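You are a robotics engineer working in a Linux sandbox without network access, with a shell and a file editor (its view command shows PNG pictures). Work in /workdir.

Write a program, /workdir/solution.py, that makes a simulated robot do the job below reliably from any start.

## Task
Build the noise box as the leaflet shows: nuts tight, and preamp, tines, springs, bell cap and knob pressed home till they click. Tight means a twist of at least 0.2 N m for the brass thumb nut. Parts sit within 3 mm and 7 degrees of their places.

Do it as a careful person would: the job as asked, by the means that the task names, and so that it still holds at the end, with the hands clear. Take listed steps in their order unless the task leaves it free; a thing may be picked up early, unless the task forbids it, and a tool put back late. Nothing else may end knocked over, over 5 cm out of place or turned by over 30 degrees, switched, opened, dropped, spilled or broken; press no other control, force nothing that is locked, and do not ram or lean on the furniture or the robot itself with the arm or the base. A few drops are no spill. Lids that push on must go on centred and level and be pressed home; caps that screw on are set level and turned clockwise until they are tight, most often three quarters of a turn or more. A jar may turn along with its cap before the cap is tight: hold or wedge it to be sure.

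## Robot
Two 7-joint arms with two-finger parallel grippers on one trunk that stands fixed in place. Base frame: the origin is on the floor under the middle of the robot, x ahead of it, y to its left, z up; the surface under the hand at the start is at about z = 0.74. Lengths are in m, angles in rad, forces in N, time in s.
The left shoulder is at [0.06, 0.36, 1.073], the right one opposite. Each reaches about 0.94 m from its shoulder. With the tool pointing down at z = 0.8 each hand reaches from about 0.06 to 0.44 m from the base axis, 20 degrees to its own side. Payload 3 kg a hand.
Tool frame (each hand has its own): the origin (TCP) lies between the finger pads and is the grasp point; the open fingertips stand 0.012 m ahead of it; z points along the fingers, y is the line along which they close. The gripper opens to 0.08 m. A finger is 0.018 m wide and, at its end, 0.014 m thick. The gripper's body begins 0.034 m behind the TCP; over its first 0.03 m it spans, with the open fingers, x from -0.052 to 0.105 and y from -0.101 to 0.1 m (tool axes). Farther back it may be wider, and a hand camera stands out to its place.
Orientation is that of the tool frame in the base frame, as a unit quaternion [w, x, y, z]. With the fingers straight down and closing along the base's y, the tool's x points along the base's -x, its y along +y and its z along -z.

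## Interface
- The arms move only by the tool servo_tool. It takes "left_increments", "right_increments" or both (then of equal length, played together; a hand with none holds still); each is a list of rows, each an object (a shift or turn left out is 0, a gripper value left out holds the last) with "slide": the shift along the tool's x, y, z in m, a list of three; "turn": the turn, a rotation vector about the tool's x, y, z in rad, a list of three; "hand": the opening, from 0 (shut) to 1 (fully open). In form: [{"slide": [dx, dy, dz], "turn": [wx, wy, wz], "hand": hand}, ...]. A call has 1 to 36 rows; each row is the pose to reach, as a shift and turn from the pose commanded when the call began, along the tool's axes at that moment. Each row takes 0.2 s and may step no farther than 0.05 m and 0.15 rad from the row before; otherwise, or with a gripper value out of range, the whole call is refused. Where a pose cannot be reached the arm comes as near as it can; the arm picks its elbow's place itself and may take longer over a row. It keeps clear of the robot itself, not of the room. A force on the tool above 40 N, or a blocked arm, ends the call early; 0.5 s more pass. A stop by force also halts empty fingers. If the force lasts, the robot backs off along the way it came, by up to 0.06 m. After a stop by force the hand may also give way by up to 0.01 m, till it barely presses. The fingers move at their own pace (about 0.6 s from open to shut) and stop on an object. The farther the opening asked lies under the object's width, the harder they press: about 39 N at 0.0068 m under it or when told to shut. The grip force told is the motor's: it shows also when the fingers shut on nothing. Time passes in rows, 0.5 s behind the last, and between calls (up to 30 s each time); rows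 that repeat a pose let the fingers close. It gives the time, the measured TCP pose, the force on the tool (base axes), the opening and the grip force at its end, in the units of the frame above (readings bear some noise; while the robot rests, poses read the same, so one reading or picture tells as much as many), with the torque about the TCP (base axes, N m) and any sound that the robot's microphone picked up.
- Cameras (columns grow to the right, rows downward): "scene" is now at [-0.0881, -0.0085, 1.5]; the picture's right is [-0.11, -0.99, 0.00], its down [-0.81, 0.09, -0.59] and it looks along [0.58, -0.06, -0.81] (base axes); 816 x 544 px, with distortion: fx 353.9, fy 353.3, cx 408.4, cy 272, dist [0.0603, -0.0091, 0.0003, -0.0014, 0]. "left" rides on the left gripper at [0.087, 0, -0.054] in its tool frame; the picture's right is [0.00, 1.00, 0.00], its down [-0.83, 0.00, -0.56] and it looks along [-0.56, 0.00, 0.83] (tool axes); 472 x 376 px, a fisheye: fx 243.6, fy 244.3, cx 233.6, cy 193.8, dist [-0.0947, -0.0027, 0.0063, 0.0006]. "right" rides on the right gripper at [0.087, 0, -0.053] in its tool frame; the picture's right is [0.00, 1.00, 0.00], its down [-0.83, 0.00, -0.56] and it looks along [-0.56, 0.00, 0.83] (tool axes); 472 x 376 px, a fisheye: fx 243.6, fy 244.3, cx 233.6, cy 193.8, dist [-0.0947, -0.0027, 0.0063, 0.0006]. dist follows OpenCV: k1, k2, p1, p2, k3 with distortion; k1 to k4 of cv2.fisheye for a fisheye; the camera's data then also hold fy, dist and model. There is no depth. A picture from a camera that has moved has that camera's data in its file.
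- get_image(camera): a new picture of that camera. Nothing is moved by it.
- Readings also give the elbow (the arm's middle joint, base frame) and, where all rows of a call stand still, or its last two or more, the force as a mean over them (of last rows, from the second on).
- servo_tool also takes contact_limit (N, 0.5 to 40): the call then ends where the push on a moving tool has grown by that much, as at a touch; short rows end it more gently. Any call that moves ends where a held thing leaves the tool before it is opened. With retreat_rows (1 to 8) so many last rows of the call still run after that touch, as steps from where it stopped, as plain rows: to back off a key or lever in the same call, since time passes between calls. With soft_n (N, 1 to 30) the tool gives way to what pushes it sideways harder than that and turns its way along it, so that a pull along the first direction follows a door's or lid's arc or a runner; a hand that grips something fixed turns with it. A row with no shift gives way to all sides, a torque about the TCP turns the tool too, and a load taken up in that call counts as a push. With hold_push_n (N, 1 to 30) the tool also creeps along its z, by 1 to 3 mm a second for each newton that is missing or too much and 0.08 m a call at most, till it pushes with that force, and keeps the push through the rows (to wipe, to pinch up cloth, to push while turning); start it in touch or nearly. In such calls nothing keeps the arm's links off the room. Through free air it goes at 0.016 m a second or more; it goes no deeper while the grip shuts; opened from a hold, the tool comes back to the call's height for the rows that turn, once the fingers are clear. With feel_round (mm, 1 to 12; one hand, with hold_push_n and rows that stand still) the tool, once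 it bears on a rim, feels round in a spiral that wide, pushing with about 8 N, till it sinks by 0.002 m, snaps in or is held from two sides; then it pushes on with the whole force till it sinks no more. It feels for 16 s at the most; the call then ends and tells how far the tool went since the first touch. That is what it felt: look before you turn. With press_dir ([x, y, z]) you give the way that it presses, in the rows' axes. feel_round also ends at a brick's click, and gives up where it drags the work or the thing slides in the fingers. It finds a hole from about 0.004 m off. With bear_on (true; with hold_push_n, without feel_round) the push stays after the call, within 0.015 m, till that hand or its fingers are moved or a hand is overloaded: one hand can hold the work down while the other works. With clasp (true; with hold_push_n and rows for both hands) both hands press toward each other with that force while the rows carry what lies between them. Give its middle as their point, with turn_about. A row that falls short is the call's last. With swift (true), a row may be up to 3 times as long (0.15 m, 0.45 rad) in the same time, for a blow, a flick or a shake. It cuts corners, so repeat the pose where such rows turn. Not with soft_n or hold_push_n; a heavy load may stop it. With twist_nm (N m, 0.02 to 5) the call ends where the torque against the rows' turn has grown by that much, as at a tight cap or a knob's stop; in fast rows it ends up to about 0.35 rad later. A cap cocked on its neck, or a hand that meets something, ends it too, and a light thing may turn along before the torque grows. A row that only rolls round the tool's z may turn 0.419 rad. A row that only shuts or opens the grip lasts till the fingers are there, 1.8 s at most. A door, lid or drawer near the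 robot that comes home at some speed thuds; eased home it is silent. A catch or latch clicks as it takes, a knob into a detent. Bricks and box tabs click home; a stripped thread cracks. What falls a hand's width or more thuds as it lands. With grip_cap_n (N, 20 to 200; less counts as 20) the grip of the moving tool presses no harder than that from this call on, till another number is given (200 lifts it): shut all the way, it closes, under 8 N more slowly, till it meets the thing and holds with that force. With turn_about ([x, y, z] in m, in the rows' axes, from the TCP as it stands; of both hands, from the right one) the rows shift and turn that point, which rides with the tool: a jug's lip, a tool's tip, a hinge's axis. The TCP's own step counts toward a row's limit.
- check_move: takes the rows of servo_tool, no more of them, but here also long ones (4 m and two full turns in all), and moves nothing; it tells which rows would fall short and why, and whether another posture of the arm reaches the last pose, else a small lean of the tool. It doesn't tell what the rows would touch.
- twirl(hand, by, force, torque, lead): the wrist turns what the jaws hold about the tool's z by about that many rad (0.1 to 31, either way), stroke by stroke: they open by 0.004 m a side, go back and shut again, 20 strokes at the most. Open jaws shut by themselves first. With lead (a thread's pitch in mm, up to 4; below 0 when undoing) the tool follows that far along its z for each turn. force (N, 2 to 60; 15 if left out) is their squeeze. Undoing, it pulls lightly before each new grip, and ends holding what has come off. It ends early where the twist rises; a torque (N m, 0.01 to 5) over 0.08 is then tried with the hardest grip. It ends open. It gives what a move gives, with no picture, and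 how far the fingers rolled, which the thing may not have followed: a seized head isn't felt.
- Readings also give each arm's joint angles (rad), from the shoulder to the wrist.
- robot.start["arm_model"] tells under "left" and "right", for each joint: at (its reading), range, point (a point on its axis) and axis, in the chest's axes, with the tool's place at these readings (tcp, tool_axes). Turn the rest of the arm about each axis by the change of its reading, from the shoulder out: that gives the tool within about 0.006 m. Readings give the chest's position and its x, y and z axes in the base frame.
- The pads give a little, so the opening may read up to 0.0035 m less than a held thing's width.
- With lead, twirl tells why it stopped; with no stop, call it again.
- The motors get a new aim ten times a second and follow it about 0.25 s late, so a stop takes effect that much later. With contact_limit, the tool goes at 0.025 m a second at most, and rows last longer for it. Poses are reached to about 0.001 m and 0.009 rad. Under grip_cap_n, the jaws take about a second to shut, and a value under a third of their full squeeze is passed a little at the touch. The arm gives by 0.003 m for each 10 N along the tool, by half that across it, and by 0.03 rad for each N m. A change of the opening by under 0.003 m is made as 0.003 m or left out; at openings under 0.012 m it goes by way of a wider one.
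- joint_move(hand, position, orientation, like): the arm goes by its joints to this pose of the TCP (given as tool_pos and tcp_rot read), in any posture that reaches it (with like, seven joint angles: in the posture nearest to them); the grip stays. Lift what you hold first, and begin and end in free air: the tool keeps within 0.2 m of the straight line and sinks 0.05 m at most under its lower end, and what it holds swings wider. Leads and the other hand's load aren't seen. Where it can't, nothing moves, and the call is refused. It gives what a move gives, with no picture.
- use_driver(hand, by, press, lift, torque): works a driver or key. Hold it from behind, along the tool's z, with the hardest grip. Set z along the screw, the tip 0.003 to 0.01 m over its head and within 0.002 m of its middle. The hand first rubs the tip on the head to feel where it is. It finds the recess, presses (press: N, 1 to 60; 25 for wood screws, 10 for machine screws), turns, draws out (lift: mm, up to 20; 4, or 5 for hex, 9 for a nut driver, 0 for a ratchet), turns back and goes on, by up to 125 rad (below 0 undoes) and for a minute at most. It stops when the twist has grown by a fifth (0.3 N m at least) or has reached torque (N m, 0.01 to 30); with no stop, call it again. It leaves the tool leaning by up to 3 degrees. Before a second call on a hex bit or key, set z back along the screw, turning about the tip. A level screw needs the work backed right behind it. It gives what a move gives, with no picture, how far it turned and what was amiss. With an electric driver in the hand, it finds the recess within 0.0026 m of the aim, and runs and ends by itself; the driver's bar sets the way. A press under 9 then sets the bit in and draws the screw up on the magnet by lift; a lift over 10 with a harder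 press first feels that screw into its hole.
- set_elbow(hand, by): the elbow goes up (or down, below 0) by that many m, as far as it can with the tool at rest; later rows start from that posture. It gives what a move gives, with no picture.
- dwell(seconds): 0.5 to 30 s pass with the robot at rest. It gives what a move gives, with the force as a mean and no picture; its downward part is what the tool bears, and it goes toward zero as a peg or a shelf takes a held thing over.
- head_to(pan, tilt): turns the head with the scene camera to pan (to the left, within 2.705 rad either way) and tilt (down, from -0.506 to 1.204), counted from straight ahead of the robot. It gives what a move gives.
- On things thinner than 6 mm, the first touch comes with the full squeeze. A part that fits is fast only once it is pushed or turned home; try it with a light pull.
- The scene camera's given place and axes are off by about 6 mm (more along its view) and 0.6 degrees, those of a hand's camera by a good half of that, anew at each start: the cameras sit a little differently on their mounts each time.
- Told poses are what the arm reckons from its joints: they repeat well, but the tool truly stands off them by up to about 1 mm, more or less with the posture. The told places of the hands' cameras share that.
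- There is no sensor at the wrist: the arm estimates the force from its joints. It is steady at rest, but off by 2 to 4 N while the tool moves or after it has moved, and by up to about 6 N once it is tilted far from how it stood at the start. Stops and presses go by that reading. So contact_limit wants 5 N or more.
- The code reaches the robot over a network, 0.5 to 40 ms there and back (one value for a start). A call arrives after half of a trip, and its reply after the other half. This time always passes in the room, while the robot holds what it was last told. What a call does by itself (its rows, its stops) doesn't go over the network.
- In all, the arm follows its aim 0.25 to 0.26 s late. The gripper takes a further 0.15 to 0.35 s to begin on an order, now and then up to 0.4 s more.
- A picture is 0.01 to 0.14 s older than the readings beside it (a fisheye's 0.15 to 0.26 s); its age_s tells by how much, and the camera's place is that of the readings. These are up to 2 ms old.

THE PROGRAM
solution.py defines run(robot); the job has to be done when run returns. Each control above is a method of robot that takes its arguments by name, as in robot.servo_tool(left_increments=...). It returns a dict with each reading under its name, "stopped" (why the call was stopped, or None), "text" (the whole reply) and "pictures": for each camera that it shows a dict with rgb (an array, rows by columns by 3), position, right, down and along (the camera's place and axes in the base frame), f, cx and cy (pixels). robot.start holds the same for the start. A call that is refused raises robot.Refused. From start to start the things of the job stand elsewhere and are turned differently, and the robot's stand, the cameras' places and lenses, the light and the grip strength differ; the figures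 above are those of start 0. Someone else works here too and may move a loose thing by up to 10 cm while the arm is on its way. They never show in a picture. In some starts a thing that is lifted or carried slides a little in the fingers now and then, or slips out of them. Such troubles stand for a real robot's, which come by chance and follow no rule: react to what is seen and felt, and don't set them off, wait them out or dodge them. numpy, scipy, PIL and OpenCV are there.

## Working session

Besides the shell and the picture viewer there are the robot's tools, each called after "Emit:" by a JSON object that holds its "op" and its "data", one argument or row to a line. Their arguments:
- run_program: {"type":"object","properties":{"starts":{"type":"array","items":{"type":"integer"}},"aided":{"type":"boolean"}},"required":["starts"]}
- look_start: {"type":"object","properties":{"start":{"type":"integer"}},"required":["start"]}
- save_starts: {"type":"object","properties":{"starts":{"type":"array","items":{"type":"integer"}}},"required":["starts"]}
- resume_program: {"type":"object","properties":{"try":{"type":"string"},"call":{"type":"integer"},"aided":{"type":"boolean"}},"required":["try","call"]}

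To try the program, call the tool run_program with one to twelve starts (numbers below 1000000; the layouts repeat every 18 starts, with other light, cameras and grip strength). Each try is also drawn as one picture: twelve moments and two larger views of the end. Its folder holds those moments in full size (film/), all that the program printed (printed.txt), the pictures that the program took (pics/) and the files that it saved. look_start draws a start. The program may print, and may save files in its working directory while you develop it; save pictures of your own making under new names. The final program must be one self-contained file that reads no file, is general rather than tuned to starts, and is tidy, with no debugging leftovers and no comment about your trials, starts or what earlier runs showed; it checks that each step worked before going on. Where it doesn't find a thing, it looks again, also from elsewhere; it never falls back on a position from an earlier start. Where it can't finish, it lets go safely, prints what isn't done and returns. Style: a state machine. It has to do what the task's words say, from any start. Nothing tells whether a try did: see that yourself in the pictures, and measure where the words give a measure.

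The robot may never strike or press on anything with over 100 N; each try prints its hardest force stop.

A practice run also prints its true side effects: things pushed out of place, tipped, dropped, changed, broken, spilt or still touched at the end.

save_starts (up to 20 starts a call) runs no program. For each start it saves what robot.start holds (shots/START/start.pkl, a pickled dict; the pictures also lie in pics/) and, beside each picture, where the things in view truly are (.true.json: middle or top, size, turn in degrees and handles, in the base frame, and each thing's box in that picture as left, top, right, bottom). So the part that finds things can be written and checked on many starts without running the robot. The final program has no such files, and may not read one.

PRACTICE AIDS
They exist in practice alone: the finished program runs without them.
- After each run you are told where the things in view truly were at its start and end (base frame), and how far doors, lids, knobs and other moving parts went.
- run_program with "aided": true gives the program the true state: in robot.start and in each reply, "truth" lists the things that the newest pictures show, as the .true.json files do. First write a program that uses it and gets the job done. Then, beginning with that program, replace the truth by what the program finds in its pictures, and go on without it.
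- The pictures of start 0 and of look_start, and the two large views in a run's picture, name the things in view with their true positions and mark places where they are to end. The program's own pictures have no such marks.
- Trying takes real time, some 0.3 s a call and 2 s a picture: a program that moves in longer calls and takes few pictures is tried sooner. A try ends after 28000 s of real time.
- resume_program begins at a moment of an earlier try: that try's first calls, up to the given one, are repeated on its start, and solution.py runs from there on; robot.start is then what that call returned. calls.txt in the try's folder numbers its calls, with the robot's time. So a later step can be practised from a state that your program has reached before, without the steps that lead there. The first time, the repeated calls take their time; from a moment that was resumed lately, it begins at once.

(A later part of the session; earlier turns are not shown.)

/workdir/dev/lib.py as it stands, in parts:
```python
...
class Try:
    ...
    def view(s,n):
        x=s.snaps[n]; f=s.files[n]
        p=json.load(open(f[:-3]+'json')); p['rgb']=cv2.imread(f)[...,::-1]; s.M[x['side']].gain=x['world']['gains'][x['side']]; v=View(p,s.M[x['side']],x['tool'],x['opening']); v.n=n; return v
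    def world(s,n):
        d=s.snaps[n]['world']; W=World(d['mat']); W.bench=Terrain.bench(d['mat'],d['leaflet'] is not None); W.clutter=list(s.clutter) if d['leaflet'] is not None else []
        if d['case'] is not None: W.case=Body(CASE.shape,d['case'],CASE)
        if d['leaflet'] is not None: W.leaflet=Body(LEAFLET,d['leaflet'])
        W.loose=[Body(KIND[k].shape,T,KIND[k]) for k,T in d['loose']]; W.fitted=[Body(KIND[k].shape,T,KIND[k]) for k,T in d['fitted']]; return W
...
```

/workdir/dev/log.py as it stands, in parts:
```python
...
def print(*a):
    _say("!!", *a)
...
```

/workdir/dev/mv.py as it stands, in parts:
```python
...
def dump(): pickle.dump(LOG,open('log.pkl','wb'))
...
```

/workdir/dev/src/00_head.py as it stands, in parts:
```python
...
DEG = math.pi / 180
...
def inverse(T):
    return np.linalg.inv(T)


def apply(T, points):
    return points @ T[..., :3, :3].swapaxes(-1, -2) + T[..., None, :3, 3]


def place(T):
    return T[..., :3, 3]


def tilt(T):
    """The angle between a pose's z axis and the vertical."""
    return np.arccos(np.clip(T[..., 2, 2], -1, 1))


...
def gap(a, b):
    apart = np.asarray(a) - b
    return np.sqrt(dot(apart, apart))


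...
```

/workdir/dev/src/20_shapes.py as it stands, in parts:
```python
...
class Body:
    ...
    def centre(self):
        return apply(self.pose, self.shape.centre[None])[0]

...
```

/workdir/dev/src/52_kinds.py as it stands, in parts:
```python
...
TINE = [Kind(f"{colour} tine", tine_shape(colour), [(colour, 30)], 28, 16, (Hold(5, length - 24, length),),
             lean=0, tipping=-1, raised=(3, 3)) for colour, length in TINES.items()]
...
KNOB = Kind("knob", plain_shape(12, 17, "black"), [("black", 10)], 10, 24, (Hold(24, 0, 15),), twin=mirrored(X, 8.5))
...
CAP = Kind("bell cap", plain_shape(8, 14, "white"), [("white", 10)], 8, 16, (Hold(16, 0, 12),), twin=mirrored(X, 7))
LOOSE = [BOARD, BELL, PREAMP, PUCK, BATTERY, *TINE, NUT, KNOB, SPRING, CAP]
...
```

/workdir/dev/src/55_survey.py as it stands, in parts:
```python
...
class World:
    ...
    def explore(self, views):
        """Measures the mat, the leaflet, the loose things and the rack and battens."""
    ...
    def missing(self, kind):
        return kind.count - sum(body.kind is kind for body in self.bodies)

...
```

```bash
cd /workdir/dev; export OMP_NUM_THREADS=1 OPENBLAS_NUM_THREADS=1; cat > t_surv3.py <<'E'
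# repeats the whole survey on tries' pictures, compares with the truth and writes tmp/worldN.pkl
from lib import *
import time,warnings; warnings.simplefilter('error')
for r in sys.argv[1:]:
    t=Try(r); ns=[n for n,x in t.snaps.items() if x['state']=='SURVEY' and n in t.files]; first=min(n for n,x in t.snaps.items() if x['state']!='SURVEY'); W=t.world(first)
    V=[t.view(n) for n in ns]; V=[v for v in V if place(v.pose)[2]>0.749+0.265]; W.loose=[]; W.clutter=[]; t0=time.time(); W.explore(V)
    truth=[q for n in ns for q in t.snaps[n]['truth']]; bad=[]
    for b in W.loose:
        key=b.kind.name if b.kind in TINE else b.kind.name.split()[-1]; T=[q for q in truth if key in q['name'] and (q['name']!='white bell cap' or b.kind is CAP)]
        if T:
            q=min(T,key=lambda q:gap(q['centre'],b.centre))
            if gap(q['centre'],b.centre)>.004 or abs(q['tilt']-tilt(b.pose)/DEG)>12: bad.append('%s %.0fmm t%.0f/%d'%(key,gap(q['centre'],b.centre)*1e3,tilt(b.pose)/DEG,q['tilt']))
    pickle.dump(dict(mat=W.mat,case=W.case.pose,leaflet=W.leaflet.pose,clutter=W.clutter[:1],loose=[(b.kind.name,b.pose) for b in W.loose],mounts={k:t.M[k].offset for k in t.M}),open('/workdir/tmp/world%s.pkl'%r.split('start')[1],'wb'))
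    print(r,'%.0fs'%(time.time()-t0),'missing',[k.name for k in LOOSE if W.missing(k)],bad,[(b.kind.name,(apply(inverse(W.mat),b.centre[None])[0]*1e3).round().tolist(),round(tilt(b.pose)/DEG)) for b in W.loose if b.kind in(KNOB,CAP)],flush=True)
E
python t_surv3.py 017_start217 017_start218 017_start219 017_start221 & python t_surv3.py 017_start223 017_start225 017_start229 017_start230; wait
```

```text
017_start217 20s missing [] [] [('knob', [425.0, -104.0, 1.0], 92), ('bell cap', [370.0, -140.0, 7.0], 0)]
017_start223 21s missing [] ['spring 5mm t89/92'] [('knob', [265.0, -147.0, 9.0], 0), ('bell cap', [359.0, 157.0, 7.0], 0)]
017_start225 15s missing [] [] [('knob', [233.0, -180.0, -1.0], 0), ('bell cap', [204.0, 10.0, 7.0], 0)]
017_start218 25s missing ['bell cap'] [] [('knob', [348.0, -142.0, 9.0], 0)]
017_start229 11s missing [] [] [('knob', [211.0, 205.0, -0.0], 0), ('bell cap', [299.0, 197.0, -2.0], 0)]
017_start219 17s missing [] [] [('knob', [329.0, -43.0, 9.0], 0), ('bell cap', [268.0, 146.0, 8.0], 0)]
017_start230 20s missing [] [] [('knob', [428.0, -150.0, -1.0], 0), ('bell cap', [365.0, -30.0, 7.0], 0)]
017_start221 16s missing [] [] [('knob', [226.0, 187.0, -0.0], 0), ('bell cap', [18.0, -124.0, 7.0], 0)]Exception ignored in: <_io.FileIO name='/workdir/runs/017_start223/snap.pkl' mode='rb' closefd=True>
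Traceback (most recent call last):
Exception ignored in: <_io.FileIO name='/workdir/runs/017_start217/snap.pkl' mode='rb' closefd=True>
Traceback (most recent call last):
  File "/workdir/dev/lib.py", line 62, in __init__
  File "/workdir/dev/lib.py", line 62, in __init__
    s.dir=sorted(glob.glob(f'/workdir/runs/*{name}'))[-1]; d=pickle.load(open(s.dir+'/snap.pkl','rb')); s.snaps={x['n']:x for x in d['snaps']}; s.clutter=d['clutter'] or []; s.start=d['start']
ResourceWarning: unclosed file <_io.BufferedReader name='/workdir/runs/017_start217/snap.pkl'>
ResourceWarning: unclosed file <_io.BufferedReader name='/workdir/runs/017_start223/snap.pkl'>
Exception ignored in: <_io.FileIO name='/workdir/runs/017_start223/pics/005_left.json' mode='rb' closefd=True>
Traceback (most recent call last):
  File "/workdir/dev/lib.py", line 66, in <genexpr>
    j=next((j for j in range(i,min(i+6,len(F))) if gap(json.load(open(F[j][:-3]+'json'))['position'],place(x['tool']@shift(EYE)))<0.0035),None)
ResourceWarning: unclosed file <_io.TextIOWrapper name='/workdir/runs/017_start223/pics/005_left.json' mode='r' encoding='UTF-8'>
Exception ignored in: <_io.FileIO name='/workdir/runs/017_start217/pics/004_left.json' mode='rb' closefd=True>
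Traceback (most recent call last):
  File "/workdir/dev/lib.py", line 66, in <genexpr>
    j=next((j for j in range(i,min(i+6,len(F))) if gap(json.load(open(F[j][:-3]+'json'))['position'],place(x['tool']@shift(EYE)))<0.0035),None)
ResourceWarning: unclosed file <_io.TextIOWrapper name='/workdir/runs/017_start217/pics/004_left.json' mode='r' encoding='UTF-8'>
Exception ignored in: <_io.FileIO name='/workdir/runs/017_start223/pics/008_left.json' mode='rb' closefd=True>
Traceback (most recent call last):
  File "/workdir/dev/lib.py", line 66, in <genexpr>
Exception ignored in: <_io.FileIO name='/workdir/runs/017_start217/pics/008_left.json' mode='rb' closefd=True>
Traceback (most recent call last):
  File "/workdir/dev/lib.py", line 66, in <genexpr>
    j=next((j for j in range(i,min(i+6,len(F))) if gap(json.load(open(F[j][:-3]+'json'))['position'],place(x['tool']@shift(EYE)))<0.0035),None)
ResourceWarning: unclosed file <_io.TextIOWrapper name='/workdir/runs/017_start223/pics/008_left.json' mode='r' encoding='UTF-8'>
    j=next((j for j in range(i,min(i+6,len(F))) if gap(json.load(open(F[j][:-3]+'json'))['position'],place(x['tool']@shift(EYE)))<0.0035),None)
ResourceWarning: unclosed file <_io.TextIOWrapper name='/workdir/runs/017_start217/pics/008_left.json' mode='r' encoding='UTF-8'>
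Exception ignored in: <_io.FileIO name='/workdir/runs/017_start223/pics/012_left.json' mode='rb' closefd=True>
Traceback (most recent call last):
  File "/workdir/dev/lib.py", line 66, in <genexpr>
Exception ignored in: <_io.FileIO name='/workdir/runs/017_start217/pics/011_left.json' mode='rb' closefd=True>
Traceback (most recent call last):
  File "/workdir/dev/lib.py", line 66, in <genexpr>
    j=next((j for j in range(i,min(i+6,len(F))) if gap(json.load(open(F[j][:-3]+'json'))['position'],place(x['tool']@shift(EYE)))<0.0035),None)
ResourceWarning: unclosed file <_io.TextIOWrapper name='/workdir/runs/017_start223/pics/012_left.json' mode='r' encoding='UTF-8'>
    j=next((j for j in range(i,min(i+6,len(F))) if gap(json.load(open(F[j][:-3]+'json'))['position'],place(x['tool']@shift(EYE)))<0.0035),None)
ResourceWarning: unclosed file <_io.TextIOWrapper name='/workdir/runs/017_start217/pics/011_left.json' mode='r' encoding='UTF-8'>
Exception ignored in: <_io.FileIO name='/workdir/runs/017_start217/pics/015_left.json' mode='rb' closefd=True>
Traceback (most recent call last):
  File "/workdir/dev/lib.py", line 66, in <genexpr>
    j=next((j for j in range(i,min(i+6,len(F))) if gap(json.load(open(F[j][:-3]+'json'))['position'],place(x['tool']@shift(EYE)))<0.0035),None)
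ResourceWarning: unclosed file <_io.TextIOWrapper name='/workdir/runs/017_start217/pics/015_left.json' mode='r' encoding='UTF-8'>
Exception ignored in: <_io.FileIO name='/workdir/runs/017_start217/pics/018_left.json' mode='rb' closefd=True>
Traceback (most recent call last):
  File "/workdir/dev/lib.py", line 66, in <genexpr>
    j=next((j for j in range(i,min(i+6,len(F))) if gap(json.load(open(F[j][:-3]+'json'))['position'],place(x['tool']@shift(EYE)))<0.0035),None)
ResourceWarning: unclosed file <_io.TextIOWrapper name='/workdir/runs/017_start217/pics/018_left.json' mode='r' encoding='UTF-8'>
Exception ignored in: <_io.FileIO name='/workdir/runs/017_start223/pics/016_left.json' mode='rb' closefd=True>
Traceback (most recent call last):
  File "/workdir/dev/lib.py", line 66, in <genexpr>
    j=next((j for j in range(i,min(i+6,len(F))) if gap(json.load(open(F[j][:-3]+'json'))['position'],place(x['tool']@shift(EYE)))<0.0035),None)
ResourceWarning: unclosed file <_io.TextIOWrapper name='/workdir/runs/017_start223/pics/016_left.json' mode='r' encoding='UTF-8'>
Exception ignored in: <_io.FileIO name='/workdir/runs/017_start217/pics/022_left.json' mode='rb' closefd=True>
Traceback (most recent call last):
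  File "/workdir/dev/lib.py", line 66, in <genexpr>
    j=next((j for j in range(i,min(i+6,len(F))) if gap(json.load(open(F[j][:-3]+'json'))['position'],place(x['tool']@shift(EYE)))<0.0035),None)
ResourceWarning: unclosed file <_io.TextIOWrapper name='/workdir/runs/017_start217/pics/022_left.json' mode='r' encoding='UTF-8'>
Exception ignored in: <_io.FileIO name='/workdir/runs/017_start223/pics/019_left.json' mode='rb' closefd=True>
Traceback (most recent call last):
  File "/workdir/dev/lib.py", line 66, in <genexpr>
    j=next((j for j in range(i,min(i+6,len(F))) if gap(json.load(open(F[j][:-3]+'json'))['position'],place(x['tool']@shift(EYE)))<0.0035),None)
ResourceWarning: unclosed file <_io.TextIOWrapper name='/workdir/runs/017_start223/pics/019_left.json' mode='r' encoding='UTF-8'>
Exception ignored in: <_io.FileIO name='/workdir/runs/017_start217/pics/025_left.json' mode='rb' closefd=True>
Traceback (most recent call last):
Exception ignored in: <_io.FileIO name='/workdir/runs/017_start223/pics/023_left.json' mode='rb' closefd=True>
  File "/workdir/dev/lib.py", line 66, in <genexpr>
Traceback (most recent call last):
  File "/workdir/dev/lib.py", line 66, in <genexpr>
    j=next((j for j in range(i,min(i+6,len(F))) if gap(json.load(open(F[j][:-3]+'json'))['position'],place(x['tool']@shift(EYE)))<0.0035),None)
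ResourceWarning: unclosed file <_io.TextIOWrapper name='/workdir/runs/017_start217/pics/025_left.json' mode='r' encoding='UTF-8'>
    j=next((j for j in range(i,min(i+6,len(F))) if gap(json.load(open(F[j][:-3]+'json'))['position'],place(x['tool']@shift(EYE)))<0.0035),None)
ResourceWarning: unclosed file <_io.TextIOWrapper name='/workdir/runs/017_start223/pics/023_left.json' mode='r' encoding='UTF-8'>
Exception ignored in: <_io.FileIO name='/workdir/runs/017_start223/pics/026_left.json' mode='rb' closefd=True>
Traceback (most recent call last):
  File "/workdir/dev/lib.py", line 66, in <genexpr>
    j=next((j for j in range(i,min(i+6,len(F))) if gap(json.load(open(F[j][:-3]+'json'))['position'],place(x['tool']@shift(EYE)))<0.0035),None)
ResourceWarning: unclosed file <_io.TextIOWrapper name='/workdir/runs/017_start223/pics/026_left.json' mode='r' encoding='UTF-8'>
Exception ignored in: <_io.FileIO name='/workdir/runs/017_start217/pics/029_left.json' mode='rb' closefd=True>
Traceback (most recent call last):
  File "/workdir/dev/lib.py", line 66, in <genexpr>
Exception ignored in: <_io.FileIO name='/workdir/runs/017_start223/pics/032_left.json' mode='rb' closefd=True>
Traceback (most recent call last):
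  File "/workdir/dev/lib.py", line 66, in <genexpr>
    j=next((j for j in range(i,min(i+6,len(F))) if gap(json.load(open(F[j][:-3]+'json'))['position'],place(x['tool']@shift(EYE)))<0.0035),None)
ResourceWarning: unclosed file <_io.TextIOWrapper name='/workdir/runs/017_start217/pics/029_left.json' mode='r' encoding='UTF-8'>
    j=next((j for j in range(i,min(i+6,len(F))) if gap(json.load(open(F[j][:-3]+'json'))['position'],place(x['tool']@shift(EYE)))<0.0035),None)
ResourceWarning: unclosed file <_io.TextIOWrapper name='/workdir/runs/017_start223/pics/032_left.json' mode='r' encoding='UTF-8'>
Exception ignored in: <_io.FileIO name='/workdir/runs/017_start217/pics/032_left.json' mode='rb' closefd=True>
Exception ignored in: <_io.FileIO name='/workdir/runs/017_start223/pics/038_left.json' mode='rb' closefd=True>
Traceback (most recent call last):
Traceback (most recent call last):
  File "/workdir/dev/lib.py", line 66, in <genexpr>
  File "/workdir/dev/lib.py", line 66, in <genexpr>
    j=next((j for j in range(i,min(i+6,len(F))) if gap(json.load(open(F[j][:-3]+'json'))['position'],place(x['tool']@shift(EYE)))<0.0035),None)
ResourceWarning: unclosed file <_io.TextIOWrapper name='/workdir/runs/017_start217/pics/032_left.json' mode='r' encoding='UTF-8'>
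ResourceWarning: unclosed file <_io.TextIOWrapper name='/workdir/runs/017_start223/pics/038_left.json' mode='r' encoding='UTF-8'>
Exception ignored in: <_io.FileIO name='/workdir/runs/017_start217/pics/037_left.json' mode='rb' closefd=True>
Traceback (most recent call last):
  File "/workdir/dev/lib.py", line 66, in <genexpr>
    j=next((j for j in range(i,min(i+6,len(F))) if gap(json.load(open(F[j][:-3]+'json'))['position'],place(x['tool']@shift(EYE)))<0.0035),None)
ResourceWarning: unclosed file <_io.TextIOWrapper name='/workdir/runs/017_start217/pics/037_left.json' mode='r' encoding='UTF-8'>
Exception ignored in: <_io.FileIO name='/workdir/runs/017_start223/pics/041_left.json' mode='rb' closefd=True>
Traceback (most recent call last):
  File "/workdir/dev/lib.py", line 66, in <genexpr>
Exception ignored in: <_io.FileIO name='/workdir/runs/017_start217/pics/042_right.json' mode='rb' closefd=True>
Traceback (most recent call last):
  File "/workdir/dev/lib.py", line 66, in <genexpr>
    j=next((j for j in range(i,min(i+6,len(F))) if gap(json.load(open(F[j][:-3]+'json'))['position'],place(x['tool']@shift(EYE)))<0.0035),None)
ResourceWarning: unclosed file <_io.TextIOWrapper name='/workdir/runs/017_start223/pics/041_left.json' mode='r' encoding='UTF-8'>
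    j=next((j for j in range(i,min(i+6,len(F))) if gap(json.load(open(F[j][:-3]+'json'))['position'],place(x['tool']@shift(EYE)))<0.0035),None)
ResourceWarning: unclosed file <_io.TextIOWrapper name='/workdir/runs/017_start217/pics/042_right.json' mode='r' encoding='UTF-8'>
Exception ignored in: <_io.FileIO name='/workdir/runs/017_start223/pics/046_left.json' mode='rb' closefd=True>
Exception ignored in: <_io.FileIO name='/workdir/runs/017_start217/pics/046_right.json' mode='rb' closefd=True>
Traceback (most recent call last):
Traceback (most recent call last):
  File "/workdir/dev/lib.py", line 66, in <genexpr>
  File "/workdir/dev/lib.py", line 66, in <genexpr>
    j=next((j for j in range(i,min(i+6,len(F))) if gap(json.load(open(F[j][:-3]+'json'))['position'],place(x['tool']@shift(EYE)))<0.0035),None)
ResourceWarning: unclosed file <_io.TextIOWrapper name='/workdir/runs/017_start217/pics/046_right.json' mode='r' encoding='UTF-8'>
ResourceWarning: unclosed file <_io.TextIOWrapper name='/workdir/runs/017_start223/pics/046_left.json' mode='r' encoding='UTF-8'>
Exception ignored in: <_io.FileIO name='/workdir/runs/017_start217/pics/049_right.json' mode='rb' closefd=True>
Exception ignored in: <_io.FileIO name='/workdir/runs/017_start223/pics/051_right.json' mode='rb' closefd=True>
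Traceback (most recent call last):
Traceback (most recent call last):
  File "/workdir/dev/lib.py", line 66, in <genexpr>
  File "/workdir/dev/lib.py", line 66, in <genexpr>
    j=next((j for j in range(i,min(i+6,len(F))) if gap(json.load(open(F[j][:-3]+'json'))['position'],place(x['tool']@shift(EYE)))<0.0035),None)
ResourceWarning: unclosed file <_io.TextIOWrapper name='/workdir/runs/017_start217/pics/049_right.json' mode='r' encoding='UTF-8'>
    j=next((j for j in range(i,min(i+6,len(F))) if gap(json.load(open(F[j][:-3]+'json'))['position'],place(x['tool']@shift(EYE)))<0.0035),None)
ResourceWarning: unclosed file <_io.TextIOWrapper name='/workdir/runs/017_start223/pics/051_right.json' mode='r' encoding='UTF-8'>
Exception ignored in: <_io.FileIO name='/workdir/runs/017_start217/pics/053_right.json' mode='rb' closefd=True>
Traceback (most recent call last):
  File "/workdir/dev/lib.py", line 66, in <genexpr>
    j=next((j for j in range(i,min(i+6,len(F))) if gap(json.load(open(F[j][:-3]+'json'))['position'],place(x['tool']@shift(EYE)))<0.0035),None)
ResourceWarning: unclosed file <_io.TextIOWrapper name='/workdir/runs/017_start217/pics/053_right.json' mode='r' encoding='UTF-8'>
Exception ignored in: <_io.FileIO name='/workdir/runs/017_start223/pics/055_right.json' mode='rb' closefd=True>
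Traceback (most recent call last):
Exception ignored in: <_io.FileIO name='/workdir/runs/017_start217/pics/056_right.json' mode='rb' closefd=True>
  File "/workdir/dev/lib.py", line 66, in <genexpr>
Traceback (most recent call last):
  File "/workdir/dev/lib.py", line 66, in <genexpr>
    j=next((j for j in range(i,min(i+6,len(F))) if gap(json.load(open(F[j][:-3]+'json'))['position'],place(x['tool']@shift(EYE)))<0.0035),None)
ResourceWarning: unclosed file <_io.TextIOWrapper name='/workdir/runs/017_start223/pics/055_right.json' mode='r' encoding='UTF-8'>
ResourceWarning: unclosed file <_io.TextIOWrapper name='/workdir/runs/017_start217/pics/056_right.json' mode='r' encoding='UTF-8'>
Exception ignored in: <_io.FileIO name='/workdir/runs/017_start217/pics/060_right.json' mode='rb' closefd=True>
Traceback (most recent call last):
  File "/workdir/dev/lib.py", line 66, in <genexpr>
    j=next((j for j in range(i,min(i+6,len(F))) if gap(json.load(open(F[j][:-3]+'json'))['position'],place(x['tool']@shift(EYE)))<0.0035),None)
ResourceWarning: unclosed file <_io.TextIOWrapper name='/workdir/runs/017_start217/pics/060_right.json' mode='r' encoding='UTF-8'>
< truncated lines 156-4663 >
... <genexpr>
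    j=next((j for j in range(i,min(i+6,len(F))) if gap(json.load(open(F[j][:-3]+'json'))['position'],place(x['tool']@shift(EYE)))<0.0035),None)
ResourceWarning: unclosed file <_io.TextIOWrapper name='/workdir/runs/017_start221/pics/354_right.json' mode='r' encoding='UTF-8'>
Exception ignored in: <_io.FileIO name='/workdir/runs/017_start221/pics/357_right.json' mode='rb' closefd=True>
Traceback (most recent call last):
  File "/workdir/dev/lib.py", line 66, in <genexpr>
    j=next((j for j in range(i,min(i+6,len(F))) if gap(json.load(open(F[j][:-3]+'json'))['position'],place(x['tool']@shift(EYE)))<0.0035),None)
ResourceWarning: unclosed file <_io.TextIOWrapper name='/workdir/runs/017_start221/pics/357_right.json' mode='r' encoding='UTF-8'>
Exception ignored in: <_io.FileIO name='/workdir/runs/017_start221/pics/360_right.json' mode='rb' closefd=True>
Traceback (most recent call last):
  File "/workdir/dev/lib.py", line 66, in <genexpr>
    j=next((j for j in range(i,min(i+6,len(F))) if gap(json.load(open(F[j][:-3]+'json'))['position'],place(x['tool']@shift(EYE)))<0.0035),None)
ResourceWarning: unclosed file <_io.TextIOWrapper name='/workdir/runs/017_start221/pics/360_right.json' mode='r' encoding='UTF-8'>
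Exception ignored in: <_io.FileIO name='/workdir/runs/017_start221/pics/363_right.json' mode='rb' closefd=True>
Traceback (most recent call last):
  File "/workdir/dev/lib.py", line 66, in <genexpr>
    j=next((j for j in range(i,min(i+6,len(F))) if gap(json.load(open(F[j][:-3]+'json'))['position'],place(x['tool']@shift(EYE)))<0.0035),None)
ResourceWarning: unclosed file <_io.TextIOWrapper name='/workdir/runs/017_start221/pics/363_right.json' mode='r' encoding='UTF-8'>
Exception ignored in: <_io.FileIO name='/workdir/runs/017_start221/pics/004_left.json' mode='rb' closefd=True>
Traceback (most recent call last):
  File "/workdir/dev/lib.py", line 71, in view
    p=json.load(open(f[:-3]+'json')); p['rgb']=cv2.imread(f)[...,::-1]; s.M[x['side']].gain=x['world']['gains'][x['side']]; v=View(p,s.M[x['side']],x['tool'],x['opening']); v.n=n; return v
ResourceWarning: unclosed file <_io.TextIOWrapper name='/workdir/runs/017_start221/pics/004_left.json' mode='r' encoding='UTF-8'>
Exception ignored in: <_io.FileIO name='/workdir/runs/017_start221/pics/008_left.json' mode='rb' closefd=True>
Traceback (most recent call last):
  File "/workdir/dev/lib.py", line 71, in view
    p=json.load(open(f[:-3]+'json')); p['rgb']=cv2.imread(f)[...,::-1]; s.M[x['side']].gain=x['world']['gains'][x['side']]; v=View(p,s.M[x['side']],x['tool'],x['opening']); v.n=n; return v
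ResourceWarning: unclosed file <_io.TextIOWrapper name='/workdir/runs/017_start221/pics/008_left.json' mode='r' encoding='UTF-8'>
Exception ignored in: <_io.FileIO name='/workdir/runs/017_start221/pics/011_left.json' mode='rb' closefd=True>
Traceback (most recent call last):
  File "/workdir/dev/lib.py", line 71, in view
    p=json.load(open(f[:-3]+'json')); p['rgb']=cv2.imread(f)[...,::-1]; s.M[x['side']].gain=x['world']['gains'][x['side']]; v=View(p,s.M[x['side']],x['tool'],x['opening']); v.n=n; return v
ResourceWarning: unclosed file <_io.TextIOWrapper name='/workdir/runs/017_start221/pics/011_left.json' mode='r' encoding='UTF-8'>
Exception ignored in: <_io.FileIO name='/workdir/runs/017_start221/pics/015_left.json' mode='rb' closefd=True>
Traceback (most recent call last):
  File "/workdir/dev/lib.py", line 71, in view
    p=json.load(open(f[:-3]+'json')); p['rgb']=cv2.imread(f)[...,::-1]; s.M[x['side']].gain=x['world']['gains'][x['side']]; v=View(p,s.M[x['side']],x['tool'],x['opening']); v.n=n; return v
ResourceWarning: unclosed file <_io.TextIOWrapper name='/workdir/runs/017_start221/pics/015_left.json' mode='r' encoding='UTF-8'>
Exception ignored in: <_io.FileIO name='/workdir/runs/017_start221/pics/018_left.json' mode='rb' closefd=True>
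Traceback (most recent call last):
  File "/workdir/dev/lib.py", line 71, in view
    p=json.load(open(f[:-3]+'json')); p['rgb']=cv2.imread(f)[...,::-1]; s.M[x['side']].gain=x['world']['gains'][x['side']]; v=View(p,s.M[x['side']],x['tool'],x['opening']); v.n=n; return v
ResourceWarning: unclosed file <_io.TextIOWrapper name='/workdir/runs/017_start221/pics/018_left.json' mode='r' encoding='UTF-8'>
Exception ignored in: <_io.FileIO name='/workdir/runs/017_start221/pics/022_left.json' mode='rb' closefd=True>
Traceback (most recent call last):
  File "/workdir/dev/lib.py", line 71, in view
    p=json.load(open(f[:-3]+'json')); p['rgb']=cv2.imread(f)[...,::-1]; s.M[x['side']].gain=x['world']['gains'][x['side']]; v=View(p,s.M[x['side']],x['tool'],x['opening']); v.n=n; return v
ResourceWarning: unclosed file <_io.TextIOWrapper name='/workdir/runs/017_start221/pics/022_left.json' mode='r' encoding='UTF-8'>
Exception ignored in: <_io.FileIO name='/workdir/runs/017_start221/pics/025_left.json' mode='rb' closefd=True>
Traceback (most recent call last):
  File "/workdir/dev/lib.py", line 71, in view
    p=json.load(open(f[:-3]+'json')); p['rgb']=cv2.imread(f)[...,::-1]; s.M[x['side']].gain=x['world']['gains'][x['side']]; v=View(p,s.M[x['side']],x['tool'],x['opening']); v.n=n; return v
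ResourceWarning: unclosed file <_io.TextIOWrapper name='/workdir/runs/017_start221/pics/025_left.json' mode='r' encoding='UTF-8'>
Exception ignored in: <_io.FileIO name='/workdir/runs/017_start221/pics/031_left.json' mode='rb' closefd=True>
Traceback (most recent call last):
  File "/workdir/dev/lib.py", line 71, in view
    p=json.load(open(f[:-3]+'json')); p['rgb']=cv2.imread(f)[...,::-1]; s.M[x['side']].gain=x['world']['gains'][x['side']]; v=View(p,s.M[x['side']],x['tool'],x['opening']); v.n=n; return v
ResourceWarning: unclosed file <_io.TextIOWrapper name='/workdir/runs/017_start221/pics/031_left.json' mode='r' encoding='UTF-8'>
Exception ignored in: <_io.FileIO name='/workdir/runs/017_start221/pics/037_left.json' mode='rb' closefd=True>
Traceback (most recent call last):
  File "/workdir/dev/lib.py", line 71, in view
    p=json.load(open(f[:-3]+'json')); p['rgb']=cv2.imread(f)[...,::-1]; s.M[x['side']].gain=x['world']['gains'][x['side']]; v=View(p,s.M[x['side']],x['tool'],x['opening']); v.n=n; return v
ResourceWarning: unclosed file <_io.TextIOWrapper name='/workdir/runs/017_start221/pics/037_left.json' mode='r' encoding='UTF-8'>
Exception ignored in: <_io.FileIO name='/workdir/runs/017_start221/pics/040_left.json' mode='rb' closefd=True>
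Traceback (most recent call last):
  File "/workdir/dev/lib.py", line 71, in view
    p=json.load(open(f[:-3]+'json')); p['rgb']=cv2.imread(f)[...,::-1]; s.M[x['side']].gain=x['world']['gains'][x['side']]; v=View(p,s.M[x['side']],x['tool'],x['opening']); v.n=n; return v
ResourceWarning: unclosed file <_io.TextIOWrapper name='/workdir/runs/017_start221/pics/040_left.json' mode='r' encoding='UTF-8'>
Exception ignored in: <_io.FileIO name='/workdir/runs/017_start221/pics/045_left.json' mode='rb' closefd=True>
Traceback (most recent call last):
  File "/workdir/dev/lib.py", line 71, in view
    p=json.load(open(f[:-3]+'json')); p['rgb']=cv2.imread(f)[...,::-1]; s.M[x['side']].gain=x['world']['gains'][x['side']]; v=View(p,s.M[x['side']],x['tool'],x['opening']); v.n=n; return v
ResourceWarning: unclosed file <_io.TextIOWrapper name='/workdir/runs/017_start221/pics/045_left.json' mode='r' encoding='UTF-8'>
Exception ignored in: <_io.FileIO name='/workdir/runs/017_start221/pics/050_left.json' mode='rb' closefd=True>
Traceback (most recent call last):
  File "/workdir/dev/lib.py", line 71, in view
    p=json.load(open(f[:-3]+'json')); p['rgb']=cv2.imread(f)[...,::-1]; s.M[x['side']].gain=x['world']['gains'][x['side']]; v=View(p,s.M[x['side']],x['tool'],x['opening']); v.n=n; return v
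ResourceWarning: unclosed file <_io.TextIOWrapper name='/workdir/runs/017_start221/pics/050_left.json' mode='r' encoding='UTF-8'>
Exception ignored in: <_io.FileIO name='/workdir/runs/017_start221/pics/055_right.json' mode='rb' closefd=True>
Traceback (most recent call last):
  File "/workdir/dev/lib.py", line 71, in view
    p=json.load(open(f[:-3]+'json')); p['rgb']=cv2.imread(f)[...,::-1]; s.M[x['side']].gain=x['world']['gains'][x['side']]; v=View(p,s.M[x['side']],x['tool'],x['opening']); v.n=n; return v
ResourceWarning: unclosed file <_io.TextIOWrapper name='/workdir/runs/017_start221/pics/055_right.json' mode='r' encoding='UTF-8'>
Exception ignored in: <_io.FileIO name='/workdir/runs/017_start221/pics/059_right.json' mode='rb' closefd=True>
Traceback (most recent call last):
  File "/workdir/dev/lib.py", line 71, in view
    p=json.load(open(f[:-3]+'json')); p['rgb']=cv2.imread(f)[...,::-1]; s.M[x['side']].gain=x['world']['gains'][x['side']]; v=View(p,s.M[x['side']],x['tool'],x['opening']); v.n=n; return v
ResourceWarning: unclosed file <_io.TextIOWrapper name='/workdir/runs/017_start221/pics/059_right.json' mode='r' encoding='UTF-8'>
Exception ignored in: <_io.FileIO name='/workdir/runs/017_start221/pics/062_right.json' mode='rb' closefd=True>
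Traceback (most recent call last):
  File "/workdir/dev/lib.py", line 71, in view
    p=json.load(open(f[:-3]+'json')); p['rgb']=cv2.imread(f)[...,::-1]; s.M[x['side']].gain=x['world']['gains'][x['side']]; v=View(p,s.M[x['side']],x['tool'],x['opening']); v.n=n; return v
ResourceWarning: unclosed file <_io.TextIOWrapper name='/workdir/runs/017_start221/pics/062_right.json' mode='r' encoding='UTF-8'>
Exception ignored in: <_io.FileIO name='/workdir/runs/017_start221/pics/066_right.json' mode='rb' closefd=True>
Traceback (most recent call last):
  File "/workdir/dev/lib.py", line 71, in view
    p=json.load(open(f[:-3]+'json')); p['rgb']=cv2.imread(f)[...,::-1]; s.M[x['side']].gain=x['world']['gains'][x['side']]; v=View(p,s.M[x['side']],x['tool'],x['opening']); v.n=n; return v
ResourceWarning: unclosed file <_io.TextIOWrapper name='/workdir/runs/017_start221/pics/066_right.json' mode='r' encoding='UTF-8'>
Exception ignored in: <_io.FileIO name='/workdir/runs/017_start221/pics/069_right.json' mode='rb' closefd=True>
Traceback (most recent call last):
  File "/workdir/dev/lib.py", line 71, in view
    p=json.load(open(f[:-3]+'json')); p['rgb']=cv2.imread(f)[...,::-1]; s.M[x['side']].gain=x['world']['gains'][x['side']]; v=View(p,s.M[x['side']],x['tool'],x['opening']); v.n=n; return v
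ResourceWarning: unclosed file <_io.TextIOWrapper name='/workdir/runs/017_start221/pics/069_right.json' mode='r' encoding='UTF-8'>
Exception ignored in: <_io.FileIO name='/workdir/runs/017_start221/pics/073_right.json' mode='rb' closefd=True>
Traceback (most recent call last):
  File "/workdir/dev/lib.py", line 71, in view
    p=json.load(open(f[:-3]+'json')); p['rgb']=cv2.imread(f)[...,::-1]; s.M[x['side']].gain=x['world']['gains'][x['side']]; v=View(p,s.M[x['side']],x['tool'],x['opening']); v.n=n; return v
ResourceWarning: unclosed file <_io.TextIOWrapper name='/workdir/runs/017_start221/pics/073_right.json' mode='r' encoding='UTF-8'>
Exception ignored in: <_io.FileIO name='/workdir/runs/017_start221/pics/076_right.json' mode='rb' closefd=True>
Traceback (most recent call last):
  File "/workdir/dev/lib.py", line 71, in view
    p=json.load(open(f[:-3]+'json')); p['rgb']=cv2.imread(f)[...,::-1]; s.M[x['side']].gain=x['world']['gains'][x['side']]; v=View(p,s.M[x['side']],x['tool'],x['opening']); v.n=n; return v
ResourceWarning: unclosed file <_io.TextIOWrapper name='/workdir/runs/017_start221/pics/076_right.json' mode='r' encoding='UTF-8'>
Exception ignored in: <_io.FileIO name='/workdir/runs/017_start221/pics/080_right.json' mode='rb' closefd=True>
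Traceback (most recent call last):
  File "/workdir/dev/lib.py", line 71, in view
    p=json.load(open(f[:-3]+'json')); p['rgb']=cv2.imread(f)[...,::-1]; s.M[x['side']].gain=x['world']['gains'][x['side']]; v=View(p,s.M[x['side']],x['tool'],x['opening']); v.n=n; return v
ResourceWarning: unclosed file <_io.TextIOWrapper name='/workdir/runs/017_start221/pics/080_right.json' mode='r' encoding='UTF-8'>
Exception ignored in: <_io.FileIO name='/workdir/runs/017_start221/pics/084_right.json' mode='rb' closefd=True>
Traceback (most recent call last):
  File "/workdir/dev/lib.py", line 71, in view
    p=json.load(open(f[:-3]+'json')); p['rgb']=cv2.imread(f)[...,::-1]; s.M[x['side']].gain=x['world']['gains'][x['side']]; v=View(p,s.M[x['side']],x['tool'],x['opening']); v.n=n; return v
ResourceWarning: unclosed file <_io.TextIOWrapper name='/workdir/runs/017_start221/pics/084_right.json' mode='r' encoding='UTF-8'>
Exception ignored in: <_io.FileIO name='/workdir/runs/017_start221/pics/088_right.json' mode='rb' closefd=True>
Traceback (most recent call last):
  File "/workdir/dev/lib.py", line 71, in view
    p=json.load(open(f[:-3]+'json')); p['rgb']=cv2.imread(f)[...,::-1]; s.M[x['side']].gain=x['world']['gains'][x['side']]; v=View(p,s.M[x['side']],x['tool'],x['opening']); v.n=n; return v
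ResourceWarning: unclosed file <_io.TextIOWrapper name='/workdir/runs/017_start221/pics/088_right.json' mode='r' encoding='UTF-8'>
Exception ignored in: <_io.FileIO name='/workdir/runs/017_start221/pics/093_right.json' mode='rb' closefd=True>
Traceback (most recent call last):
  File "/workdir/dev/lib.py", line 71, in view
    p=json.load(open(f[:-3]+'json')); p['rgb']=cv2.imread(f)[...,::-1]; s.M[x['side']].gain=x['world']['gains'][x['side']]; v=View(p,s.M[x['side']],x['tool'],x['opening']); v.n=n; return v
ResourceWarning: unclosed file <_io.TextIOWrapper name='/workdir/runs/017_start221/pics/093_right.json' mode='r' encoding='UTF-8'>
Exception ignored in: <_io.FileIO name='/workdir/tmp/world230.pkl' mode='wb' closefd=True>
Traceback (most recent call last):
  File "/workdir/dev/t_surv3.py", line 13, in <module>
    pickle.dump(dict(mat=W.mat,case=W.case.pose,leaflet=W.leaflet.pose,clutter=W.clutter[:1],loose=[(b.kind.name,b.pose) for b in W.loose],mounts={k:t.M[k].offset for k in t.M}),open('/workdir/tmp/world%s.pkl'%r.split('start')[1],'wb'))
ResourceWarning: unclosed file <_io.BufferedWriter name='/workdir/tmp/world230.pkl'>
Exception ignored in: <_io.FileIO name='/workdir/tmp/world221.pkl' mode='wb' closefd=True>
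Traceback (most recent call last):
  File "/workdir/dev/t_surv3.py", line 13, in <module>
    pickle.dump(dict(mat=W.mat,case=W.case.pose,leaflet=W.leaflet.pose,clutter=W.clutter[:1],loose=[(b.kind.name,b.pose) for b in W.loose],mounts={k:t.M[k].offset for k in t.M}),open('/workdir/tmp/world%s.pkl'%r.split('start')[1],'wb'))
ResourceWarning: unclosed file <_io.BufferedWriter name='/workdir/tmp/world221.pkl'>
```

```bash
cd /workdir; ls; ls dev dev/src; wc -l dev/src/*; cat dev/build.sh; cat dev/log.py dev/skip.py
```

```text
dev
pics
runs
shots
solution.py
start0
tmp
dev:
base.py
build.sh
d1.py
ed.py
fake.py
kin.py
lib.py
log.py
meas.py
mkworld.py
mv.py
show.py
skip.py
src
start0.py
t_cal.py
t_cal2.py
t_chart.py
t_col.py
t_dbg.py
t_face.py
t_hand.py
t_hand2.py
t_leaf.py
t_look.py
t_map.py
t_mos.py
t_p2.py
t_p3.py
t_p4.py
t_plan.py
t_res.py
t_show.py
t_surv.py
t_surv2.py
t_surv3.py
t_text.py
t_wb.py
t_zoom.py
tools.py
x1.py
x2.py
x3.py
x4.py
x5.py
x6.py
x7.py
x8.py
x9.py

dev/src:
00_head.py
10_kin.py
20_shapes.py
30_view.py
40_fit.py
42_search.py
50_terrain.py
52_kinds.py
55_survey.py
60_arm.py
70_plan.py
80_build.py
  114 dev/src/00_head.py
   95 dev/src/10_kin.py
  256 dev/src/20_shapes.py
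  130 dev/src/30_view.py
   88 dev/src/40_fit.py
   50 dev/src/42_search.py
   89 dev/src/50_terrain.py
   70 dev/src/52_kinds.py
  306 dev/src/55_survey.py
  169 dev/src/60_arm.py
  197 dev/src/70_plan.py
  446 dev/src/80_build.py
 2010 total
#!/bin/bash
# usage: dev/build.sh [extra files]  -> solution.py
cd /workdir; cat dev/src/*.py "$@" > solution.py


# ---- development logging
import pickle as _pk, time as _tm, traceback as _tb, resource as _rs
_LOG = open("log.txt", "w", buffering=1); _SNAP = []; _S = {"n": 0, "clock": 0.0, "B": None, "state": "", "truth": []}
_print = print
def _say(*a):
    _LOG.write("%4d %6.0f %s\n" % (_S["n"], _S["clock"], " ".join(str(x) for x in a)))
def print(*a):
    _say("!!", *a)
def _f(v, d=1): return "(" + ",".join(("%." + str(d) + "f") % x for x in np.ravel(v)) + ")"
class _Proxy:
    def __init__(s, r): s.r, s.start, s.Refused = r, r.start, r.Refused
    def __getattr__(s, name):
        def call(**kw):
            _S["n"] += 1
            if _S["clock"] > Builder.TIME_LIMIT + 200 or _S["n"] > 3000: raise RuntimeError("watchdog")
            rep = getattr(s.r, name)(**kw)
            _S["clock"] = rep.get("clock", _S["clock"])
            if rep.get("truth"): _S["truth"] = rep["truth"]
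            side = kw.get("hand") or ("left" if "left_increments" in kw else "right" if "right_increments" in kw else None)
            opts = {k: v for k, v in kw.items() if k in ("hold_push_n", "feel_round", "contact_limit", "twist_nm", "torque")}
            if side and (rep.get("stopped") or rep.get("heard") or "hold_push_n" in opts or any("out of reach" in k for k in rep)):
                _say("     .", name, side, opts, "z%.4f" % rep[side + "_tool_pos"][2], "F" + _f(rep[side + "_contact_force"], 0), "o%.1f" % (1e3 * rep[side + "_opening"]),
                     str(rep.get("stopped") or "")[:70], rep.get("heard") or "", [k for k in rep if "out of reach" in k] or "")
            return rep
        return call
def _world():
    W = _S["B"].world
    if W is None: return None
    return dict(mat=W.mat, case=W.case and W.case.pose, leaflet=W.leaflet and W.leaflet.pose, loose=[(b.kind.name, b.pose) for b in W.loose], fitted=[(b.kind.name, b.pose) for b in W.fitted],
                mounts={a.side: a.mount.offset for a in _S["B"].arms}, gains={a.side: a.mount.gain for a in _S["B"].arms})
def _dump():
    W = _S["B"].world
    _pk.dump(dict(snaps=_SNAP, clutter=W and W.clutter, start={k: v for k, v in _S["B"].robot.start.items() if k != "pictures"}), open("snap.pkl", "wb"))
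def _err(body):
    key = body.kind.name.split()[-1] if body.kind not in TINE else body.kind.name
    T = [t for t in _S["truth"] if key in t["name"] and body.kind is not CAP]
    if not T: return ""
    t = min(T, key=lambda t: gap(t["centre"], body.centre))
    return "err" + _f((body.centre - t["centre"]) * 1e3) + " t%.0f/%.0f" % (tilt(body.pose) / DEG, t["tilt"])
def _at(body):
    return body.kind.name + _f(apply(inverse(_S["B"].world.mat), body.centre[None])[0] * 1e3, 0) + "t%.0f" % (tilt(body.pose) / DEG)
def _wrap(owner, name, after):
    old = owner[name] if isinstance(owner, dict) else getattr(owner, name)
    def new(*a, **k):
        r = old(*a, **k); after(r, *a, **k); return r
    owner.__setitem__(name, new) if isinstance(owner, dict) else setattr(owner, name, new)
def _looked(view, arm):
    B = _S["B"]; view.n = _S["n"]
    _SNAP.append(dict(n=_S["n"], side=arm.side, tool=arm.tool, q=arm.q, opening=arm.opening, state=_S["state"], job=len(JOBS) - len(B.jobs), world=_world(), held=B.held, width=B.width,
                      part=B.part and B.part.pose, truth=_S["truth"]))
_wrap(Arm, "look", _looked)
def _located(r, finder, seed, hints=()):
    if _S["state"] == "LOCATE": _say("    locate", _at(r[0]), "m%.2f" % r[1], _err(r[0]), "v", [v.n for v in finder.views])
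_wrap(Finder, "locate", _located)
def _planned(g, part, *a):
    _say("    grasp", None if g is None else "%s c%.1f w%.0f lean %.0f/%.0f at%s %s" % (g.arm.side, g.cost, g.width * 1e3, 180 - tilt(g.tool) / DEG, 180 - tilt(inverse(part.pose) @ g.tool) / DEG,
         _f(place(inverse(part.pose) @ g.tool) * 1e3, 0), "RELAY" * g.relay))
_wrap(globals(), "plan_grasp", _planned)
_wrap(globals(), "plan_sweep", lambda r, *a: _say("    sweep", r[0].side, "%.1f" % r[3]))
_wrap(globals(), "calibrate", lambda r, case, views: _say("    calib %.2f" % r, _f(place(case.pose) * 1e3), _f(views[0].mount.offset * ([1e3] * 3 + [1 / DEG] * 3)), len(views)))
def _delta(name, owner, get, label):
    old = owner[name] if isinstance(owner, dict) else getattr(owner, name)
    def new(*a, **k):
        body = get(*a); before = body.pose.copy(); c = body.centre; r = old(*a, **k)
        if label != "refine" or _S["state"] in ("PICK", "VERIFY", "TIGHTEN") and body.shape not in (CASE.shape, BOARD.shape) or body.shape is BOARD.shape and _S["B"].job.kind is BOARD and _S["state"] in ("PICK", "VERIFY"):
            _say("    " + label, _f(r, 2), "d" + _f((body.centre - c) * 1e3), "r" + _f(rotation_vector(body.pose[:3, :3] @ before[:3, :3].T) / DEG), _err(body) if body.kind and label != "track" else "")
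        return r
    owner.__setitem__(name, new) if isinstance(owner, dict) else setattr(owner, name, new)
_delta("track", World, lambda W, *a: W.case, "track")
_delta("fit_in_hand", globals(), lambda part, *a: part, "in hand")
_delta("refine", globals(), lambda body, *a: body, "refine")
def _depth(label):
    def after(r, arm, *a, **k):
        B = _S["B"]
        if B.held is not None and _S["state"] == "INSERT":
            _say("    " + label, "%.3g" % a[0], k or "", "left %.1f" % (B.height_left * 1e3), "off" + _f((place(arm.tool @ B.held) - place(B.seat))[:2] * 1e3), "CLICK" * arm.clicked)
    return after
_wrap(Arm, "lower", _depth("lower")); _wrap(Arm, "press", _depth("press"))
def _state(name):
    old = getattr(Builder, name.lower())
    def new(B):
        _S["state"] = name; cpu = _tm.process_time()
        if name in ("CHOOSE",) and B.jobs: _say("== %d %s" % (len(JOBS) - len(B.jobs), B.job.kind.name)); _dump()
        elif name != "CHOOSE": _say("  " + name)
        try:
            r = old(B)
        except (Trouble, B.robot.Refused) as e:
            _S.setdefault("troubles", []).append("%d%s" % (len(JOBS) - len(B.jobs), name[:3].lower()))
            if globals().get("DEV_SKIP") and B.setbacks >= DEV_SKIP and B.held is None and B.surveyed and len(B.jobs) > 1 and B.job.kind is not BOARD:
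                print("SKIP", B.job.kind.name, e); _S.setdefault("skipped", []).append(B.job.kind.name); B.next_job(); B.setbacks = -1
            raise
        if name == "SURVEY":
            for b in B.world.loose: _say("    seen", _at(b))
            _say("    missing", [k.name for k in LOOSE if B.world.missing(k)])
        return r
    setattr(Builder, name.lower(), new)
for _st in State:
    if _st is not State.DONE: _state(_st.name)
def run(robot):
    B = _S["B"] = Builder(_Proxy(robot))
    if "DEV_JOBS" in globals(): B.jobs = [JOBS[k] for k in DEV_JOBS]
    try:
        B.run()
    except Exception:
        _say(_tb.format_exc()); _print(_tb.format_exc()[-400:])
    _dump()
    _print("left %d skipped %s troubles %s cpu %.0f mem %d" % (len(B.jobs), _S.get("skipped"), " ".join(_S.get("troubles", []))[:200], _tm.process_time(), _rs.getrusage(0).ru_maxrss // 1024))
DEV_SKIP = 4
Builder.TIME_LIMIT = 1900
```

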